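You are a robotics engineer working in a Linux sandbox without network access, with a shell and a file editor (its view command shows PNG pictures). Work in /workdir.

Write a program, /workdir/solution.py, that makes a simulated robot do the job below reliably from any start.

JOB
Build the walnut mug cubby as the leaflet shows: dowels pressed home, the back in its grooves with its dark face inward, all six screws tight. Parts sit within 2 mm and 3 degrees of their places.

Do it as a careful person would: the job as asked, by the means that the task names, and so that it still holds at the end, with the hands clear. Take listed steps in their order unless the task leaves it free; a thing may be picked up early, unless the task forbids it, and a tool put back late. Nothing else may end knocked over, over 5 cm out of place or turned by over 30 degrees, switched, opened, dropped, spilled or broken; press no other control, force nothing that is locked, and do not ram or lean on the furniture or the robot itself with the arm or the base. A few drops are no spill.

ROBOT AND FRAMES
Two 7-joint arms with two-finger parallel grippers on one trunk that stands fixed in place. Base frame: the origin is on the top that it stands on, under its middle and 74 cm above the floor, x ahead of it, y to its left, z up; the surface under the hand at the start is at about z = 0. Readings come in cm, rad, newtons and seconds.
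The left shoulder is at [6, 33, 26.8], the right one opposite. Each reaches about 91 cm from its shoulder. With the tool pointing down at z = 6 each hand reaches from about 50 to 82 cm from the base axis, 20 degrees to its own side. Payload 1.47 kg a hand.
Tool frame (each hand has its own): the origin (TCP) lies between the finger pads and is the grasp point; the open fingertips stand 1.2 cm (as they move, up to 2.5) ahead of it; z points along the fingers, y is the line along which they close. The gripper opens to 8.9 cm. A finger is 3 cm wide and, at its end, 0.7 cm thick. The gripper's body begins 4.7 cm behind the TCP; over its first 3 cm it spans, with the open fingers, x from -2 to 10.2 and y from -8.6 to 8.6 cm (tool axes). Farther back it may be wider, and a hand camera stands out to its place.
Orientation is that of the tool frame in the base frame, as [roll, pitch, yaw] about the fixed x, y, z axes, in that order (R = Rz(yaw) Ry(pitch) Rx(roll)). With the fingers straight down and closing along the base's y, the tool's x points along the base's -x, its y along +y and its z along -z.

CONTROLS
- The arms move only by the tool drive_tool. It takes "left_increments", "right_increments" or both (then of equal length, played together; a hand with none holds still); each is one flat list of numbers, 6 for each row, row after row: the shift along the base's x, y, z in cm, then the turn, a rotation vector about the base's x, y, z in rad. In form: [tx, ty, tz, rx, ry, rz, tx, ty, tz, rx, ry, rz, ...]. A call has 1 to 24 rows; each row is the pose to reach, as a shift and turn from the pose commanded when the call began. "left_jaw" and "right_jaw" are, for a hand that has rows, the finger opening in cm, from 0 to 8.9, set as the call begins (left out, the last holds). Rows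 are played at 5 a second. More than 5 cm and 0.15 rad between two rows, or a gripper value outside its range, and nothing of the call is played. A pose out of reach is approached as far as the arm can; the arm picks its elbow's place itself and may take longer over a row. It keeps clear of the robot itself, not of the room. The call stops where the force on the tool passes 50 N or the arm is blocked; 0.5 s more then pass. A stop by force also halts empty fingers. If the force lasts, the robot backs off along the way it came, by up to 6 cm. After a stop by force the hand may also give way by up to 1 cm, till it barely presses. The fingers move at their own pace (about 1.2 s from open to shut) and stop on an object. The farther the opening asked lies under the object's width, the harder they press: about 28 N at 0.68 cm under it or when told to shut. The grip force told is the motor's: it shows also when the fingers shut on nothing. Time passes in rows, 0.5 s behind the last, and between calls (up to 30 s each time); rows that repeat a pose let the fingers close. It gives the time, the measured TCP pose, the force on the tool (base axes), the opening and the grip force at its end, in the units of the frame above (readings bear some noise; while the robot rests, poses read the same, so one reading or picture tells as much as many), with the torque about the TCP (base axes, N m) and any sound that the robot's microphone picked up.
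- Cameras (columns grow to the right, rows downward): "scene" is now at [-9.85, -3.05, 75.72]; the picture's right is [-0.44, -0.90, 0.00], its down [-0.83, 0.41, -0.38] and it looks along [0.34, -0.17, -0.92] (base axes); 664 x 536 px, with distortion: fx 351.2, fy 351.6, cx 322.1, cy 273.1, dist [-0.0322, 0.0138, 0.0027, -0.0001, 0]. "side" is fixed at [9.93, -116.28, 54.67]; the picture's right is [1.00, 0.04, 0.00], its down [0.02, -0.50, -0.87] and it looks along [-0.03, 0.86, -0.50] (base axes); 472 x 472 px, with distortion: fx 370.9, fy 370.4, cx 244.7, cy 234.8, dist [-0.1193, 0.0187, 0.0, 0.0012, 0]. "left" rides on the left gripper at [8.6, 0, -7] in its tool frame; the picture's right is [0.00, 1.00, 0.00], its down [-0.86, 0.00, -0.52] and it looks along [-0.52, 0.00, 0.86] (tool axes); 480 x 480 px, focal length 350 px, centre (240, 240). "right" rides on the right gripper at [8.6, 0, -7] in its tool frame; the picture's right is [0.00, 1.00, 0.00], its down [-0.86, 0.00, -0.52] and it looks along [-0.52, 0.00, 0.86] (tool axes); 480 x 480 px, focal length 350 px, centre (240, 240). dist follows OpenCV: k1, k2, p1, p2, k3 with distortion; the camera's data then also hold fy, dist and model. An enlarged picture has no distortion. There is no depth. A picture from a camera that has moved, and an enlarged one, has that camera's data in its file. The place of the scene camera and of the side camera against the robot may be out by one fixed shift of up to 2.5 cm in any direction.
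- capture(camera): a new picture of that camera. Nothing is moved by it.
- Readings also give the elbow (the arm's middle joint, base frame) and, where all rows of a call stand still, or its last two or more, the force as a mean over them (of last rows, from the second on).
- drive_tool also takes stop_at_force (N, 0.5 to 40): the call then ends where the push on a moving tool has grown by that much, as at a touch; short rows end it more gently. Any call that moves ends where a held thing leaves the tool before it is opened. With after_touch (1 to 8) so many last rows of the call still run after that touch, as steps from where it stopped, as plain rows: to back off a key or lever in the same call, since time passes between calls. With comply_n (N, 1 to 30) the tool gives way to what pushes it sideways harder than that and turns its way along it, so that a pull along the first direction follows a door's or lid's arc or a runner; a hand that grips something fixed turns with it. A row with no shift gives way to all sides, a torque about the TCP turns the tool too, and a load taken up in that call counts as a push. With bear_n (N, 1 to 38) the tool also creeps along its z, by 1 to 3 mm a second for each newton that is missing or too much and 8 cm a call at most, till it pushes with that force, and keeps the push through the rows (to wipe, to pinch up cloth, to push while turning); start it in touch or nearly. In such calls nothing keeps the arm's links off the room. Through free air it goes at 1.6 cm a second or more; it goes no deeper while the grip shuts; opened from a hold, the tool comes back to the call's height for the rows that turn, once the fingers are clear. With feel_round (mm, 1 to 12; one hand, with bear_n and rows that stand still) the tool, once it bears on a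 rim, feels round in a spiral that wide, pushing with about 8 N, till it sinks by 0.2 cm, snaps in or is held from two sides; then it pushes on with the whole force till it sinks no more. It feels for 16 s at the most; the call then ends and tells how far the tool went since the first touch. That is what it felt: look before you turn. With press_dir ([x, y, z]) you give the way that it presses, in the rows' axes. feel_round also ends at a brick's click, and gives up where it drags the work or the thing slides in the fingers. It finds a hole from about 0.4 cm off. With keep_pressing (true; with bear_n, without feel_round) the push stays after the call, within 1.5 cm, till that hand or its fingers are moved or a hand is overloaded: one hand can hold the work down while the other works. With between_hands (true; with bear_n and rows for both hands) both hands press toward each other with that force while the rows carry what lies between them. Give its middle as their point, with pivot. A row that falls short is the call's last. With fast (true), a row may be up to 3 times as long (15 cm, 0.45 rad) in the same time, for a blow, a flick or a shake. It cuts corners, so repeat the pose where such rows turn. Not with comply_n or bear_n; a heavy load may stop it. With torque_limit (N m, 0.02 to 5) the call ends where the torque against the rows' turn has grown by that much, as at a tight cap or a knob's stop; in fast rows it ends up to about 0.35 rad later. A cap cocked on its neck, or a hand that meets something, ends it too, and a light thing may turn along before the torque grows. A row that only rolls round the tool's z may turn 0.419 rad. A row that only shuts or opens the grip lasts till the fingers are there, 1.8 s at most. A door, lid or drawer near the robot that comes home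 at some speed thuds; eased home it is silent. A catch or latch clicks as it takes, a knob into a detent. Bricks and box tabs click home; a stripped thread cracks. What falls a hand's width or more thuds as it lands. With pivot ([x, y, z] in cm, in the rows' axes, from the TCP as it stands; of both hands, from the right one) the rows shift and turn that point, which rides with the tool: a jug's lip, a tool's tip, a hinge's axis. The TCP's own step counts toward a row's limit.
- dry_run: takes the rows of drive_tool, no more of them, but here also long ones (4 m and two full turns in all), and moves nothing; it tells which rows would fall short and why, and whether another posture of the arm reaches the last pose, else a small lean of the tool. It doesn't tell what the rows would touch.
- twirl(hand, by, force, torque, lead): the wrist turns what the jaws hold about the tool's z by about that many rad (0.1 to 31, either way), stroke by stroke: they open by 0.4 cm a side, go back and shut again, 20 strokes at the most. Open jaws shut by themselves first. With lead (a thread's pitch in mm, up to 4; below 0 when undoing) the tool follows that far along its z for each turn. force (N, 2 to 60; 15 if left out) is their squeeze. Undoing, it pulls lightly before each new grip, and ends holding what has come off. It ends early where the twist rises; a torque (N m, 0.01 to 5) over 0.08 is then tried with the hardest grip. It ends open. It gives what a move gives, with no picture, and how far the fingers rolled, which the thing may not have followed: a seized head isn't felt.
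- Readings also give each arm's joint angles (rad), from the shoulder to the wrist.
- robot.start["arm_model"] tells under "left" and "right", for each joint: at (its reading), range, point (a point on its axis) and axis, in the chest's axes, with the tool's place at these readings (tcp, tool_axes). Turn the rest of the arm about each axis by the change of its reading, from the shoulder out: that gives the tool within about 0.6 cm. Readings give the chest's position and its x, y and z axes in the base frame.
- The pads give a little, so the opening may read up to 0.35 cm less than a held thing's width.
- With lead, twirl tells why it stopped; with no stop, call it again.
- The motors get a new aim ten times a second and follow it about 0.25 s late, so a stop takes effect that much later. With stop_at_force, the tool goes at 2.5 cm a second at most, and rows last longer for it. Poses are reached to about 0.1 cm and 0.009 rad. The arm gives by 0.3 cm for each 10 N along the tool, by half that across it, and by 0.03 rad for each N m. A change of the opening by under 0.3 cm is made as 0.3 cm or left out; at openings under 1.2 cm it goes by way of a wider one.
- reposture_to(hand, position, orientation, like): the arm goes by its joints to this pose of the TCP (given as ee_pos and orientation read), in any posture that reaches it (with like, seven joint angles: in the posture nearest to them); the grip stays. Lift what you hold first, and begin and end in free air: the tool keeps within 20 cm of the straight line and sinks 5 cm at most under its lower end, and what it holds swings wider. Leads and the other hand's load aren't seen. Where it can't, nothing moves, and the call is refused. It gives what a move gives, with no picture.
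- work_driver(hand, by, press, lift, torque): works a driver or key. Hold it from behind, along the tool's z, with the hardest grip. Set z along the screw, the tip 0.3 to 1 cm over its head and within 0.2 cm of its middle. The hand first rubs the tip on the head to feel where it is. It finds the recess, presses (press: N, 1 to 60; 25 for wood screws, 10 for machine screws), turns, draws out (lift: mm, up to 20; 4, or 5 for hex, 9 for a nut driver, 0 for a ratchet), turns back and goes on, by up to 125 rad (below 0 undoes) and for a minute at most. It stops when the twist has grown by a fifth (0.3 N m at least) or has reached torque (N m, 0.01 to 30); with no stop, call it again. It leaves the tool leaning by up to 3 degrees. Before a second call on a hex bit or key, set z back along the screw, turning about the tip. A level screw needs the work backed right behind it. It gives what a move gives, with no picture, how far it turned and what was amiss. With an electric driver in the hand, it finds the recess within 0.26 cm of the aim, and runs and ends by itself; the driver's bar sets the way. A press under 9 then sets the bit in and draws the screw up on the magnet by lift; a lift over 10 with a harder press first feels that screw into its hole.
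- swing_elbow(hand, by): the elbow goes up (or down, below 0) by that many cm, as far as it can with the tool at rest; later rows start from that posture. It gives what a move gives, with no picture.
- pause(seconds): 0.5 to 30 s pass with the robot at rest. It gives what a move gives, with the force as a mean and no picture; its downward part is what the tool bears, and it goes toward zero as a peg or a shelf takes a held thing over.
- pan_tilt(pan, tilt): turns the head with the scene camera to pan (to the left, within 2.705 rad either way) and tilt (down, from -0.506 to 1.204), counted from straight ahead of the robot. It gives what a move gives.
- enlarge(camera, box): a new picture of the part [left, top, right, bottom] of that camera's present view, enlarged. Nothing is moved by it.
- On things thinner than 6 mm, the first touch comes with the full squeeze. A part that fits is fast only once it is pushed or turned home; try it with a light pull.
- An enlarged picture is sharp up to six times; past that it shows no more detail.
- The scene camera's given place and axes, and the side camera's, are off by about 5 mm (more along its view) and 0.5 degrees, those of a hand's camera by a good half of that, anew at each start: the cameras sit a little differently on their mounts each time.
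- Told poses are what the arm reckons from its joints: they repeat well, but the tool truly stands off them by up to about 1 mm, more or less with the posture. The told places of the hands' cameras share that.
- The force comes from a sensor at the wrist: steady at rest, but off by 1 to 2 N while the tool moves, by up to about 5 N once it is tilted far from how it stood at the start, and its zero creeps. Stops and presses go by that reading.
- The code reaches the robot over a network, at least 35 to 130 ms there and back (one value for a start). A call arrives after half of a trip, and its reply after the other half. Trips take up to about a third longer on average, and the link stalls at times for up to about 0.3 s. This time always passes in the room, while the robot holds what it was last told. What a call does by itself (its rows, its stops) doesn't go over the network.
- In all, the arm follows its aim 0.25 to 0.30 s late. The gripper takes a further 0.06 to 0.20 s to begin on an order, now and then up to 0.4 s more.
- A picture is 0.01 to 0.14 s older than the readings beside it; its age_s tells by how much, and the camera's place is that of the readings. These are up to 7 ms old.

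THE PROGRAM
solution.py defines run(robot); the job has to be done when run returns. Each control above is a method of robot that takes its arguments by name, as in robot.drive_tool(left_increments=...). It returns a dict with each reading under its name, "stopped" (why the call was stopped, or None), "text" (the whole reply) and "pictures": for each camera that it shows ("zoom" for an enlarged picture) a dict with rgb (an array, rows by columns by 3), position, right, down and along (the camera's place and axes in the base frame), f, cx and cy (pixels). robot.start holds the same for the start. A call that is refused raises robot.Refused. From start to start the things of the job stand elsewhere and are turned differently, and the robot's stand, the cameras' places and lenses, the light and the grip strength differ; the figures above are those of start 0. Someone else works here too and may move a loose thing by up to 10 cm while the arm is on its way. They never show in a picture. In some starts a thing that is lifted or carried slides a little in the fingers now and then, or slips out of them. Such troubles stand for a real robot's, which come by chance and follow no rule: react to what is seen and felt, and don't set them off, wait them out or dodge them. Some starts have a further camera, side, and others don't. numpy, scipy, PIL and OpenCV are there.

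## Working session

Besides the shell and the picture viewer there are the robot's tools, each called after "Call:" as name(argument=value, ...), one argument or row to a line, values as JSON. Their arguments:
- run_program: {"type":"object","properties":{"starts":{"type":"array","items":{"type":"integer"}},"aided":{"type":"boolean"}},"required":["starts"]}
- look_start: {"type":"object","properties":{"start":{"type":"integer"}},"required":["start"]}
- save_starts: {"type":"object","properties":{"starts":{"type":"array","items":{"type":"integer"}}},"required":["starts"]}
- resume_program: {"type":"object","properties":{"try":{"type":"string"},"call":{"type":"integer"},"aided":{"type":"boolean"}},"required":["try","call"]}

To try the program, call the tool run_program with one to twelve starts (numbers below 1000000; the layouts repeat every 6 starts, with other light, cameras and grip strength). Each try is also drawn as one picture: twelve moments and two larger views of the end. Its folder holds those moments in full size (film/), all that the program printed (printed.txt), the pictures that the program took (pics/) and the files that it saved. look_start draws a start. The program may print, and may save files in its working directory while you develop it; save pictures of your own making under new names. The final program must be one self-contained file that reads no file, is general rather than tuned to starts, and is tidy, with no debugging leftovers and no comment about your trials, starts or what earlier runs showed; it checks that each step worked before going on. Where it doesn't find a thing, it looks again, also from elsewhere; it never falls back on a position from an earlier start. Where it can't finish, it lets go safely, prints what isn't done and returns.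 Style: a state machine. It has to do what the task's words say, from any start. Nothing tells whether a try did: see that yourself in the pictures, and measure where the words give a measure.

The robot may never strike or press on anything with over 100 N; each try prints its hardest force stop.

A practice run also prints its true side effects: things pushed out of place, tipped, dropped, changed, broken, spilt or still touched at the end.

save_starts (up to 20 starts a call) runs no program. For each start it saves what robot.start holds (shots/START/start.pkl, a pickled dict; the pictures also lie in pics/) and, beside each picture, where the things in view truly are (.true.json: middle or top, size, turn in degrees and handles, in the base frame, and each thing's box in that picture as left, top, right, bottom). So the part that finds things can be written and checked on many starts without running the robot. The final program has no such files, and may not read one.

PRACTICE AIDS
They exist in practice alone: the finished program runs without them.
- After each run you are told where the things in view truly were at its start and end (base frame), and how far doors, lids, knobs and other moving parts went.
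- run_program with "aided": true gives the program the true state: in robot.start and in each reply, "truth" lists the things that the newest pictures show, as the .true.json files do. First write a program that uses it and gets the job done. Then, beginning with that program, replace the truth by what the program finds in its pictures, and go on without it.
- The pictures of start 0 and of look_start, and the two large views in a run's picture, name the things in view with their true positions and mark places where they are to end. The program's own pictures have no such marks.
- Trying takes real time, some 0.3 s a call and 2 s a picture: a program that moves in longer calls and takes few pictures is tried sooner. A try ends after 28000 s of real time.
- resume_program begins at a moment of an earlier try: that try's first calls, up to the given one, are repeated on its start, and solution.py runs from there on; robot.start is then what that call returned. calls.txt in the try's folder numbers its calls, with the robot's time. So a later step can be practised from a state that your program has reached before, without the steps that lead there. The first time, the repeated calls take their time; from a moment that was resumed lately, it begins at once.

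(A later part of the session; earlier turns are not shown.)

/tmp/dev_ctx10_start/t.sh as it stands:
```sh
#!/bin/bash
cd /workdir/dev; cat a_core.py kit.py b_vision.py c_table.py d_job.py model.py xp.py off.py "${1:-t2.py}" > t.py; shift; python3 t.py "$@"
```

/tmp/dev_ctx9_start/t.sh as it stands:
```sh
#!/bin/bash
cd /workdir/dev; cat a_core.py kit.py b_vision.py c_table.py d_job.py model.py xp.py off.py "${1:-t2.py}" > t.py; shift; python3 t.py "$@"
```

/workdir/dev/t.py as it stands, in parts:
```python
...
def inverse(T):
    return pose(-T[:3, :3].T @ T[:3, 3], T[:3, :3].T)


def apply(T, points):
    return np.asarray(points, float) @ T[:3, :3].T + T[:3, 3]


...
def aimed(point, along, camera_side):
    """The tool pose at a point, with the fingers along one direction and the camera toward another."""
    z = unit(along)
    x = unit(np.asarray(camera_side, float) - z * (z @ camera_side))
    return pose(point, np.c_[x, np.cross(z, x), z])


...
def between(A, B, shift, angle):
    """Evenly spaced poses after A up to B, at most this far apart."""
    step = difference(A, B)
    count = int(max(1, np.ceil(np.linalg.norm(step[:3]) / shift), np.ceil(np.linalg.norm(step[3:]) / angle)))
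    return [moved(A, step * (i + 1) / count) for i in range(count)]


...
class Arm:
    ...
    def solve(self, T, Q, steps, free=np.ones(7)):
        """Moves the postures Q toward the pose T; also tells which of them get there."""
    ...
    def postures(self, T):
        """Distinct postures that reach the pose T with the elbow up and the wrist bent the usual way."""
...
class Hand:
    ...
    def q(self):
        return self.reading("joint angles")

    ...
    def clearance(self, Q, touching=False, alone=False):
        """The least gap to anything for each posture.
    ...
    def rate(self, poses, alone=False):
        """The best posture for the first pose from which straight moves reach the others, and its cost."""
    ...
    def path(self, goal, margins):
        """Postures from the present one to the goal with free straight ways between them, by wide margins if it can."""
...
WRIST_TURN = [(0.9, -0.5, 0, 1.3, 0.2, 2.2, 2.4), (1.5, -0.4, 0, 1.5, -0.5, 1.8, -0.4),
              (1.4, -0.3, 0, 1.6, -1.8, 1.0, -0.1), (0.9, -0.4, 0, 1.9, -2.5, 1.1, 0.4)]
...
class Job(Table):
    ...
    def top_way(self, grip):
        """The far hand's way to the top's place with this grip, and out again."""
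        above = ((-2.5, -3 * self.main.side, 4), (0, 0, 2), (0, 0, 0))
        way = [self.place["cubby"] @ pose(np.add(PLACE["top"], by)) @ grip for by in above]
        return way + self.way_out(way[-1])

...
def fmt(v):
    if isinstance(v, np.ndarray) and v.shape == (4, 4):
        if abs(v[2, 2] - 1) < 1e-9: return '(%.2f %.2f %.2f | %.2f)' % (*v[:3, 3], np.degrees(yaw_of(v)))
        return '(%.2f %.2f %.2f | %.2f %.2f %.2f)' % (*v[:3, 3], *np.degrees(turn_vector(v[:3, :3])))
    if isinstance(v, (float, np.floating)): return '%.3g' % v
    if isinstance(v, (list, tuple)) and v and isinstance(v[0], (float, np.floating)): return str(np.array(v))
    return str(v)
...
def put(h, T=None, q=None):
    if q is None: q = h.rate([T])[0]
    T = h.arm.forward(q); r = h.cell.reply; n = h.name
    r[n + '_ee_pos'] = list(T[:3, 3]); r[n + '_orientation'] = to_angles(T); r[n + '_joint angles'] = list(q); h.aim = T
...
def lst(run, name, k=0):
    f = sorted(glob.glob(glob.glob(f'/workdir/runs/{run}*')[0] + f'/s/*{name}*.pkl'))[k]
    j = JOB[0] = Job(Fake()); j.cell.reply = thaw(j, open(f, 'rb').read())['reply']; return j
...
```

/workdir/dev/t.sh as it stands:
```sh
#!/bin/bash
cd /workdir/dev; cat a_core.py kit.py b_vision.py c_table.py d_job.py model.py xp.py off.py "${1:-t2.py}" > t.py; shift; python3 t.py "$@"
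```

```bash
cd /workdir/dev; grep -n "^ *117[2-6]\|^ *118[0-3]" /workdir/runs/081_start108/calls.txt | cut -c1-200 | head; cat > t2.py <<'EOF'
for run in ('081_start108','080_start90'):
    j=lst(run,'drive_screw',-1); h=j.main
    print(run,'start',fmt(h.T), 'tip',apply(h.T,j.tip).round(1),'open',h.opening)
    load,held=h.load,h.held
    k=lst(run,'trace_lost',-1); print(' lost at',fmt(k.main.T),k.main.q.round(2),'tip',apply(k.main.T,j.tip).round(1))
    print(' clearance with the load there',h.clearance([k.main.q]).round(1), fmt(j.place['cubby']))
    Q=np.linspace(h.q,k.main.q,8); print(h.clearance(Q).round(1))
EOF
./t.sh t2.py; grep "doesn't find" -B4 /workdir/runs/081_start108/log.txt | cut -c1-150
```

```text
1172:1172 2216.6 s enlarge
1173:1173 2219.4 s drive_tool
1174:1174 2223.2 s drive_tool
1175:1175 2226.2 s drive_tool
1176:1176 2227.2 s drive_tool
081_start108 start (4.38 -73.48 30.54 | -60.58 169.21 -0.67) tip [  4.6 -73.6  10.7] open 4.2
 lost at (27.06 -30.97 49.94 | -177.44 -15.67 -0.82) [-0.31 -0.7   0.16  1.8   0.15  2.02 -0.3 ] tip [ 27.1 -30.2  30.1]
 clearance with the load there [5.2] (25.73 -24.37 0.00 | -0.25)
[2.8 4.5 4.9 3.9 6.  3.1 3.6 5.2]
080_start90 start (3.19 -75.98 30.77 | 143.04 -108.40 1.30) tip [  3.3 -76.3  10.8] open 4.2
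 lost at (35.93 -45.39 49.91 | -175.65 -3.01 -2.79) [-0.47 -0.35  0.01  1.59  0.09  1.91 -0.47] tip [ 36.5 -43.9  30. ]
 clearance with the load there [6.1] (27.25 -23.53 0.00 | -2.38)
[ 2.8  5.8  6.2  4.5 -0.5  6.1  7.9  6.1]
[956 1763] hanging [-0.047  0.     0.   ] 0.785 0.735 0.201
[956 1763] bit at (-0.19 0.02 21.16 | -0.11 -0.77 -0.00) [ 0.029 -0.043  0.01 ] True
[959 1765]    miss [-0.061  0.011 -0.   ]
[960 1768] sunk 0.19 [ 0.6  0.6 -1.5] [-0.024 -0.029  0.19 ]
[961 1770] TROUBLE drive_screw the screw doesn't find its hole None
--
[970 1778] hanging [0.012 0.    0.   ] 0.773 0.753 0.196
[970 1778] bit at (-0.20 0.02 21.17 | -0.11 -0.81 -0.00) [ 0.041 -0.043  0.01 ] True
[973 1780]    miss [ 0.004  0.05  -0.   ]
[974 1783] sunk 0.19 [ 0.5  0.5 -1.2] [ 0.016 -0.001  0.19 ]
[975 1785] TROUBLE drive_screw the screw doesn't find its hole None
```

```bash
cd /workdir/dev; cat > t2.py <<'EOF'
for k in (0,2):
    j=lst('081_start110','lay_top',k); h=j.far
    way=j.top_way(inverse(h.held[0])); print(fmt(j.place['cubby']),'main q',j.main.q.round(2))
    Q=h.arm.postures(way[0]); print(Q.round(2)); print('gap',h.clearance(Q).round(1),'alone',h.clearance(Q,alone=True).round(1))
    now=Q
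    for A,B in zip(way,way[1:]):
        for T in between(A,B,4,.2):
            now,good=h.arm.solve(T,now,6); print(fmt(T),good.astype(int),h.clearance(now,True).round(1),h.clearance(now,True,True).round(1))
EOF
./t.sh t2.py 2>&1 | head -40; head -5 /tmp/mc/48.txt | cut -c1-200
```

```text
(28.32 31.78 0.00 | 7.74) main q [-0.35 -0.61  0.01  1.87  0.01  1.88 -0.01]
[[ 1.45 -0.04  0.    2.6  -2.65  1.05  1.3 ]
 [ 1.85 -0.05 -0.4   2.6  -2.65  1.06  1.28]
 [ 1.05 -0.05  0.4   2.6  -2.64  1.04  1.31]]
gap [1.6 1.6 1.6] alone [1.6 1.6 1.6]
(21.61 19.97 23.77 | 30.14 109.40 109.62) [1 1 1] [0.3 0.3 0.3] [1.9 1.9 1.9]
(22.65 21.62 22.77 | 30.14 109.40 109.62) [1 1 1] [-0.5 -0.5 -0.5] [1.3 1.3 1.3]
(22.65 21.62 20.77 | 30.14 109.40 109.62) [1 1 1] [0.8 0.8 0.8] [1.3 1.3 1.3]
(20.96 18.84 20.76 | 30.14 109.40 109.62) [1 1 1] [1.1 1.1 1.1] [1.1 1.1 1.1]
(19.28 16.06 20.75 | 30.14 109.40 109.62) [1 1 1] [0.3 0.2 0.3] [0.3 0.2 0.3]
(19.28 16.06 24.25 | 30.14 109.40 109.62) [1 1 1] [1.4 1.6 1.1] [1.4 1.6 1.1]
(19.28 16.06 27.75 | 30.14 109.40 109.62) [1 1 1] [2.4 2.4 1.9] [2.4 2.4 1.9]
(20.78 13.56 29.75 | 30.14 109.40 109.62) [1 1 1] [5.1 5.1 4.3] [5.1 5.1 4.3]
(22.28 11.06 31.75 | 30.14 109.40 109.62) [1 1 1] [7.9 7.9 6.9] [7.9 7.9 6.9]
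(28.38 32.00 0.00 | 7.94) main q [-0.33 -0.61  0.    1.87  0.    1.88 -0.  ]
[[ 1.45 -0.04  0.    2.59 -2.66  1.04  1.3 ]
 [ 1.85 -0.04 -0.4   2.59 -2.66  1.05  1.29]
 [ 1.05 -0.04  0.4   2.59 -2.65  1.04  1.32]]
gap [1.4 1.4 1.4] alone [1.7 1.7 1.7]
(21.71 20.16 23.77 | 29.96 109.53 109.75) [1 1 1] [0.2 0.2 0.2] [2.1 2.1 2.1]
(22.74 21.82 22.77 | 29.96 109.53 109.75) [1 1 1] [-0.6 -0.6 -0.6] [1.3 1.3 1.3]
(22.74 21.82 20.77 | 29.96 109.53 109.75) [1 1 1] [0.8 0.8 0.8] [1.3 1.3 1.3]
(21.07 19.03 20.76 | 29.96 109.53 109.75) [1 1 1] [1.2 1.2 1.2] [1.2 1.2 1.2]
(19.39 16.25 20.75 | 29.96 109.53 109.75) [1 1 1] [0.4 0.3 0.4] [0.4 0.3 0.4]
(19.39 16.25 24.25 | 29.96 109.53 109.75) [1 1 1] [1.5 1.7 1.2] [1.5 1.7 1.2]
(19.39 16.25 27.75 | 29.96 109.53 109.75) [1 1 1] [2.4 2.4 2. ] [2.4 2.4 2. ]
(20.89 13.75 29.75 | 29.96 109.53 109.75) [1 1 1] [5.2 5.2 4.4] [5.2 5.2 4.4]
(22.39 11.25 31.75 | 29.96 109.53 109.75) [1 1 1] [7.8 7.8 6.9] [7.9 7.9 6.9]
layout {'rack': [23.1, 73.6, 12.0], 'stand': [14.9, 0.1, 26.1], 'leaflet': [47.1, 23.3, -7.8], 'block': [31, -10, 0]} (25.42 29.90 0.00 | 2.09)
   slow square_up None 21
SITE (25.50 25.50 0.00 | 1.00) {'rack': np.float64(15.6), 'leaflet': np.float64(2.1), 'stand': np.float64(3.7), 'block': np.float64(9.1)}
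cubby (25.02 25.82 0.00 | -1.35)
   slow pass_foot left side 13
```

```bash
cd /workdir/dev; cat > t2.py <<'EOF'
j=lst('081_start110','lay_top',2); h=j.far; m=j.main
way=j.top_way(inverse(h.held[0]))
for dy in (8,4,0,-4,-8):
    away=np.array((24,dy*m.side,47)); put(m,aimed(m.base+away,-Z,away))
    q,c=h.rate(way)
    Q=np.concatenate([np.linspace(a,b,15) for a,b in zip(WRIST_TURN,WRIST_TURN[1:])])
    try: n=len(h.path(q,(4,))) if np.isfinite(c) else None
    except Trouble: n='none'
    print(dy,m.q.round(2),round(c,2),'turn gap',h.clearance(Q).min().round(1),n)
print('usual site')
j=lst('080_start103','lay_top',0); h=j.far; m=j.main
way=j.top_way(inverse(h.held[0]))
for dy in (8,4,0,-4,-8):
    away=np.array((24,dy*m.side,47)); put(m,aimed(m.base+away,-Z,away))
    q,c=h.rate(way)
    try: n=len(h.path(q,(4,))) if np.isfinite(c) else None
    except Trouble: n='none'
    print(dy,m.q.round(2),round(c,2),'turn gap',h.clearance(Q).min().round(1),n)
EOF
./t.sh t2.py 2>&1 | head -40; grep -n "park(self.main)" d_job.py
```

```text
8 [-0.32 -0.61  0.    1.87 -0.    1.88  0.  ] inf turn gap 6.3 None
4 [-0.16 -0.64  0.    1.89 -0.    1.89  0.  ] inf turn gap 6.3 None
0 [ 0.   -0.65  0.    1.89 -0.    1.9   0.  ] 0.95 turn gap 6.3 4
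-4 [ 0.17 -0.64  0.    1.89 -0.    1.89  0.  ] 0.83 turn gap 5.0 3
-8 [ 0.32 -0.61  0.    1.87 -0.    1.88  0.  ] 0.83 turn gap 0.9 3
usual site
8 [-0.32 -0.61  0.    1.87 -0.    1.88  0.  ] 0.61 turn gap 6.2 3
4 [-0.16 -0.64  0.    1.89 -0.    1.89  0.  ] 0.61 turn gap 6.2 4
0 [ 0.   -0.65  0.    1.89 -0.    1.9   0.  ] 0.61 turn gap 6.2 4
-4 [ 0.17 -0.64  0.    1.89 -0.    1.89  0.  ] 0.61 turn gap 6.2 4
-8 [ 0.32 -0.61  0.    1.87 -0.    1.88  0.  ] 0.61 turn gap 2.9 4
91:                self.park(self.main)
451:        self.park(self.main)
480:            self.park(self.main)
731:        self.park(self.main)
```

```bash
cd /workdir/dev; ls; wc -l a_core.py kit.py b_vision.py c_table.py d_job.py
```

```text
a_core.py
b_vision.py
brief.sh
c_table.py
d_job.py
dry.py
dry.sh
e1.py
e2.py
e3.py
ed.sh
hook_rand.py
hop.py
hop.sh
kit.py
last.sh
lastv.py
mc.sh
mcs.sh
mk.sh
mke2.py
model.py
mont.py
off.py
old
probes.py
strip.py
sub.py
t.py
t.sh
t2.py
t3.py
t4.py
up.txt
xp.py
   610 a_core.py
    69 kit.py
   369 b_vision.py
   249 c_table.py
   815 d_job.py
  2112 total
```

```bash
cd /workdir/dev; cat c_table.py
```

```text
# ---------------------------------------------------------------- the things on the table

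class Table:
    """What is known of the things on the table, and the ways to look for them.

    The main hand is the one before which the kit lies; the other one is the far hand."""

    def __init__(self, robot):
        self.cell = Cell(robot)
        self.main, self.far = self.cell.hands
        self.place = {}
        self.racked, self.built, self.filled = list(SLOT), ["bottom"], []

    def shapes(self, thing):
        """The boxes that a thing consists of, in its own frame."""
        if thing == "rack":
            return RACK_BASE + [(in_rack(part), HALF[part]) for part in self.racked]
        if thing == "cubby":
            return [(pose(PLACE[part]), HALF[part]) for part in self.built]
        return {"stand": [STAND], "block": [BLOCK], "driver": [DRIVER], "leaflet": LEAFLET_STEPS}[thing]

    def boxes(self, *things):
        return [(self.place[thing] @ T, half) for thing in things if thing in self.place
                for T, half in self.shapes(thing)]

    def loads(self):
        return [(hand.T @ hand.held[0], hand.held[1]) for hand in self.cell.hands if hand.held]

    def hiders(self, *but):
        return self.boxes(*(thing for thing in self.place if thing not in ("leaflet", *but)))

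    def note(self, thing, T=None):
        """Keeps where a thing stands, for the arms to stay clear of it."""
        self.place[thing] = T = self.place[thing] if T is None else T
        extra = {"stand": [STAND_PINS], "block": [BLOCK_TOOLS]}.get(thing, [])
        self.cell.boxes[thing] = self.boxes(thing) + [(T @ B, half) for B, half in extra]

    def add_part(self, part):
        self.built.append(part)
        self.note("cubby")

    def search(self, thing, views, near=None, within=13.0):
        """Looks for a thing's shape in the views, all over the table or near a point; tells whether it is there."""
        colour, low, high, yaws, spacing, least = SEARCH[thing]
        if near is not None:
            low, high = near[:2] - within, near[:2] + within
        solids = [LEAFLET] if thing == "leaflet" else [corners(*box) for box in self.shapes(thing)]
        hiders = self.boxes(*(other for other in ("rack", "driver") if other != thing)) + self.loads()
        hiders += self.boxes("block") if thing == "stand" else []
        T, score = Silhouettes(views, colour, solids, hiders).find(low, high, rad(yaws), spacing)
        log("search", thing, T, score)
        if score > least:
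            self.note(thing, T)
        return score > least

    def sightings(self, thing, view, camera=None):
        """A thing's outline, and the cubby's free holes; the numbers are its shift and turn on the table."""
        T, hiders, shapes = self.place[thing], self.hiders(thing) + self.loads(), self.shapes(thing)
        if thing == "rack" and "back" in self.racked:  # the thin back may lean in its slot
            B, half = shapes.pop(len(RACK_BASE) + self.racked.index("back"))
            hiders.append((T @ B, np.add(half, (0.8, 0, 0))))
        holes = SCREW_HOLES if "top" in self.built else [hole for part in HOLES for hole in HOLES[part]]
        holes = [hole for hole in holes if hole not in self.filled and thing == "cubby"]
        return [Sighting(view, lambda n: T @ flat(*n[:3]), shapes, hiders, rings, camera=camera)
                for rings in [None] + [ring_outline(holes, HOLE_RADIUS)] * bool(holes)]

    def track(self, thing, view, least=0.5, doubt=0.15):
        """Makes a thing's place exact; tells whether it stands about where it stood."""
        fit = Fit(self.sightings(thing, view), (0.5, 0.5, 0.03), 1.0)
        share = fit.share(0.25 if thing == "rack" else 0.1)
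        log("track", thing, fit.numbers * (1, 1, 57.3), "share", share, fit.supports, "doubt", fit.doubt)
        if share < least or fit.doubt[:2].max() > doubt:
            return False
        self.note(thing, self.place[thing] @ flat(*fit.numbers))
        return True

    def find(self, thing):
        """Looks for a thing from high above, from several places if need be."""
        hand, middle = self.main, self.place[thing][:3, 3]
        for offset in ((0, 0), (8, 8), (8, -8)):
            eye = np.r_[np.array([max(middle[0], 26), middle[1]]) + offset, 52 + 6 * ("top" in self.built)]
            options = [viewpoint(eye, middle, X)]
            if hand.held:  # the load hides the middle of the picture
                sides = [(self.place[thing] @ flat(0, 0, heading))[:3, 0] for heading in self.outward(thing, (0, 0), 6)]
                options = [aimed(np.r_[middle[:2] + np.divide(offset, 2), 48], -Z, side) for side in sides]
            hand.travel(options[hand.choose([[option] for option in options])])
            view = hand.look()
            if self.track(thing, view) or (self.search(thing, [view], middle) and self.track(thing, view)):
                return view
        raise Trouble(f"the {thing} is not to be seen")

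    def find_driver(self):
        """Finds the middle and the turn of the driver's square upper end, from straight above."""
        hand = self.main
        for _ in range(4):
            T = self.place["driver"]
            hand.travel(viewpoint(T[:3, 3] + 50 * Z, T[:3, 3], X))
            view = hand.look(apply(T, (0, 0, DRIVER_TOP)), 6)
            patches = cv2.findContours(is_yellow(view).astype(np.uint8), cv2.RETR_EXTERNAL, cv2.CHAIN_APPROX_NONE)[0]
            outline = max(patches, key=cv2.contourArea, default=np.zeros((1, 1, 2)))[:, 0] + 0.5
            middle, size, angle = cv2.minAreaRect(view.at_height(outline, DRIVER_TOP - 0.5)[:, :2].astype(np.float32))
            log("driver", middle, size, angle)
            if np.abs(np.subtract(size, 4.2)).max() < 0.35:
                self.note("driver", flat(*middle, yaw_of(T) + wrap(4 * (rad(angle) - yaw_of(T))) / 4))
                return
            if not self.search("driver", [hand.look()], T[:3, 3]):
                break
        raise Trouble("the driver is not to be seen")

    def approach(self, thing, options, above, roll=0.0):
        """Takes the main hand over the best of some poses in a thing's frame and looks; gives that pose and the view.

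        At that pose the hand will have room to roll by this angle."""
        hand = self.main
        for least, doubt in ((0.5, 0.15), (0.4, 1), (0.3, 1), (0.3, 1)):
            targets = [self.place[thing] @ option for option in options]
            ways = [[drawn_back(T, above), T] + [T @ flat(0, 0, roll, z) for z in (0, -7) if roll] for T in targets]
            best = hand.choose(ways)
            hand.travel(*ways[best])
            view = hand.look()
            if not self.track(thing, view, least, doubt):
                self.find(thing)
                if thing == "cubby" and len(self.built) == 1 and self.off_site()[1].max() > 2:
                    raise Astray("the bottom has been moved")
            elif np.linalg.norm((self.place[thing] @ options[best] - targets[best])[:3, 3]) < 1.2:
                return self.place[thing] @ options[best], view
        raise Trouble(f"the {thing} doesn't keep its place")

    def outward(self, thing, point, count):
        """Headings in a thing's frame, those first that point away from the main arm's base."""
        away = np.array(point[:2]) - apply(inverse(self.place[thing]), self.main.base)[:2]
        return sorted(np.arange(count) * 2 * np.pi / count, key=lambda h: -away @ (np.cos(h), np.sin(h)))

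    def watch(self, hand, target, eyes):
        """Takes a hand's camera to one of some eyes, with their upward sides; y counts toward the main arm's side."""
        T = self.place["cubby"] @ np.diag((1, self.main.side, 1, 1))
        options = [viewpoint(apply(T, eye), apply(T, target), T[:3, :3] @ up) for eye, up in eyes]
        hand.travel(options[hand.choose([[option] for option in options])])

    def park(self, hand):
        """Takes a hand up and away, with its arm's broad shoulder turned from where the other one works."""
        away = np.array((24, 8 * hand.side, 47) if hand is self.main else (-14, 52 * hand.side, 40))
        posture = hand.travel(aimed(hand.base + away, -Z, away))
        if abs(hand.q[0] - posture[0]) > 0.2:
            hand.reposture(posture)

    def building_site(self):
        """Where both arms can work on the cubby and nothing stands in its way.

        Near the mast and far from the middle, its front is turned more toward the far arm, which lays the top."""
        x, y, twist = np.mgrid[25.5:30:0.5, 20:33:0.5, -6:5:2].reshape(3, -1)
        yaw = rad(32.5 - x + 0.5 * np.maximum(y - 26, 0) + twist)
        sites = [flat(*site) for site in np.c_[x, y * self.main.side, yaw * self.main.side]]
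        rim = np.mgrid[-7.5:7.5:5j, -17:17:9j, 1:2].reshape(3, -1).T
        rims, holes = (np.array([apply(T, points) for T in sites]) for points in (rim, SCREW_HOLES))
        gap = np.min([box_distance(rims, *box) for box in self.boxes("rack", "block", "stand", "leaflet")], (0, 2))
        reach = np.linalg.norm((holes - self.main.base)[..., :2], axis=2).min(1)
        wants = np.maximum([3.5 - gap, 2 - gap, 16.5 - reach], 0)
        return sites[np.argmin(np.hypot(x - 28.5, (y - 24) / 1.5) + 0.4 * np.abs(twist) + (2, 6, 2) @ wants)]

    def off_site(self):
        """The middle and the ends of the bottom's face, and how far each lies from its place on the building site."""
        spots = np.array([(0, 0, THICK), (0, 11, THICK), (0, -11, THICK)])
        return spots, np.linalg.norm(apply(self.building_site(), spots) - apply(self.place["cubby"], spots), axis=1)

    def locate_in_rack(self, part, view):
        """The pose of one board in the rack, where it has some play."""
        rack, slot = self.place["rack"], pose((0, SLOT[part], 2))
        in_slot = inverse(slot) @ in_rack(part)
        others = [(rack @ B, half) for B, half in RACK_BASE + [(in_rack(p), HALF[p]) for p in self.racked if p != part]]
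        for slide in (0, 1.5, -1.5, 3, -3):
            board = Sighting(view, lambda n: rack @ slot @ moved(pose(slide * X), n[:6]) @ in_slot,
                             [(np.eye(4), HALF[part])], others + self.boxes("cubby"))
            fit = Fit([board], (0.5, 0.15, 0.05, 0.03, 0.002, 0.015), 1.3)
            log("in rack", part, slide, fit.numbers, fit.support, fit.doubt)
            if fit.share(0.2) > max(0.48, 0.33 + fit.doubt[0]):
                return board.place(fit.numbers)
        raise Trouble(f"the {part} isn't seen in the rack")

    def measure_held(self, holder, views):
        """Finds how a board lies in a hand, which these views show."""
        (T, half), tool = holder.held, holder.tool_in(views[0])
        best, found = 0.6, None
        wide_searches = [(3.5, 1.5, twist) for twist in (0, 0.2, -0.2, 0.4, -0.4, 0.6, -0.6)]
        for reach, slide, twist in [(2.0, 0.4, 0), *wide_searches]:
            B = pose(R=turn(twist * Y)) @ T
            sightings = [Sighting(view, lambda n: tool @ moved(np.eye(4), n[:6]) @ B, [(np.eye(4), half)],
                                  self.hiders(), image=view.unwooden + 0.12 * view.grey) for view in views]
            fit = Fit(sightings, (slide, 0.15, slide, 0.015, 0.08, 0.008), reach)
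            share = fit.share(0.08)
            log("held", holder.name, twist, fit.numbers, "share", share, fit.support, "doubt", fit.doubt)
            if share > best + 0.1 * (found is not None):
                best, found = share, moved(np.eye(4), fit.numbers) @ B
            if best > 0.75:
                break
        if found is None:
            raise Trouble(f"the board isn't seen in the {holder.name} hand")
        holder.carry(found, half)
        if np.linalg.norm((found - T)[:3, 3]) > 3:
            raise Trouble(f"the board has shifted in the {holder.name} hand")

    def measure_over(self, holder, spread, reach, cubby_spread=(0.2, 0.2, 0.006)):
        """The other hand's camera sees how a board lies in the holder's fingers; gives its pose in the cubby."""
        T, tool, (held, half), view = self.place["cubby"], holder.T, holder.held, holder.other.look()
        gripper = [(tool @ pose((0, 0, -3)), (1.7, 2.3, 5.7)), (tool @ pose((0, 0, -12)), (6, 6, 8))]
        mount = np.repeat((0.3, 0.006), 3) * (1 if holder is self.main else 0.1)

        def camera(n):
            return view.T @ moved(np.eye(4), n[9:15])

        def fit_from(B):
            board = Sighting(view, lambda n: tool @ moved(np.eye(4), n[:6]) @ B, [(np.eye(4), half)],
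                             self.hiders("driver") + gripper, camera=camera)
            cubby = Sighting(view, lambda n: T @ flat(*n[6:9]), self.shapes("cubby"),
                             self.hiders("cubby", "driver") + gripper + [(tool @ B, half)], camera=camera)
            return Fit([board, cubby], (*spread, *cubby_spread, *mount), reach)

        fit = fit_from(held)
        if fit.supports[0] < 0.7:  # the board may have slid far toward the fingertips
            others = [fit_from(shifted(held, slide * Z)) for slide in (1.5, 3, 4.5)]
            fit = max(fit, *others, key=lambda option: option.supports[0] + 0.1 * (option is fit))
        board, cubby = (sighting.place(fit.numbers) for sighting in fit.sightings)
        in_sight = fit.sightings[1].expected > 20 and cubby_spread[0] > 0.01
        log("over", fit.numbers[:9], fit.supports, in_sight, inverse(cubby) @ board, fit.doubt[:9], (inverse(tool) @ board - held)[:3, 3])
        if fit.supports[0] < 0.5 or (fit.supports[1] < 0.5 and in_sight):
            raise Trouble("the board isn't seen over the cubby")
        holder.carry(inverse(tool) @ board, half)
        self.note("cubby", cubby)
        return inverse(cubby) @ board

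    def measure_laid_top(self):
        """The shift and turn by which the loose top lies off the uprights, as seen from behind and from one end."""
        T, views = self.place["cubby"], []
        for eyes in ([((22, 10, 45), X)], [((0, 25, 48), Y), ((4, 25, 48), X)]):
            self.watch(self.main, (0, 0, 15), eyes)
            views.append(self.main.look())
        *frame, top = self.shapes("cubby")
        groups = ((lambda n: T @ flat(*n[:3]), frame, [top]),
                  (lambda n: T @ flat(*n[:3]) @ flat(*n[3:6]), [top], frame))
        sightings = [Sighting(view, place, boxes, self.hiders("cubby") + [(T @ B, half) for B, half in rest])
                     for view in views for place, boxes, rest in groups]
        fit = Fit(sightings, (0.3, 0.3, 0.01, 0.5, 0.5, 0.02), 1.5)
        log("laid top", fit.numbers, fit.supports, fit.doubt)
        if fit.share(0.15) < 0.6:
            raise Trouble("the top isn't seen on the cubby")
        self.note("cubby", T @ flat(*fit.numbers[:3]))
        return fit.numbers[3:]
```

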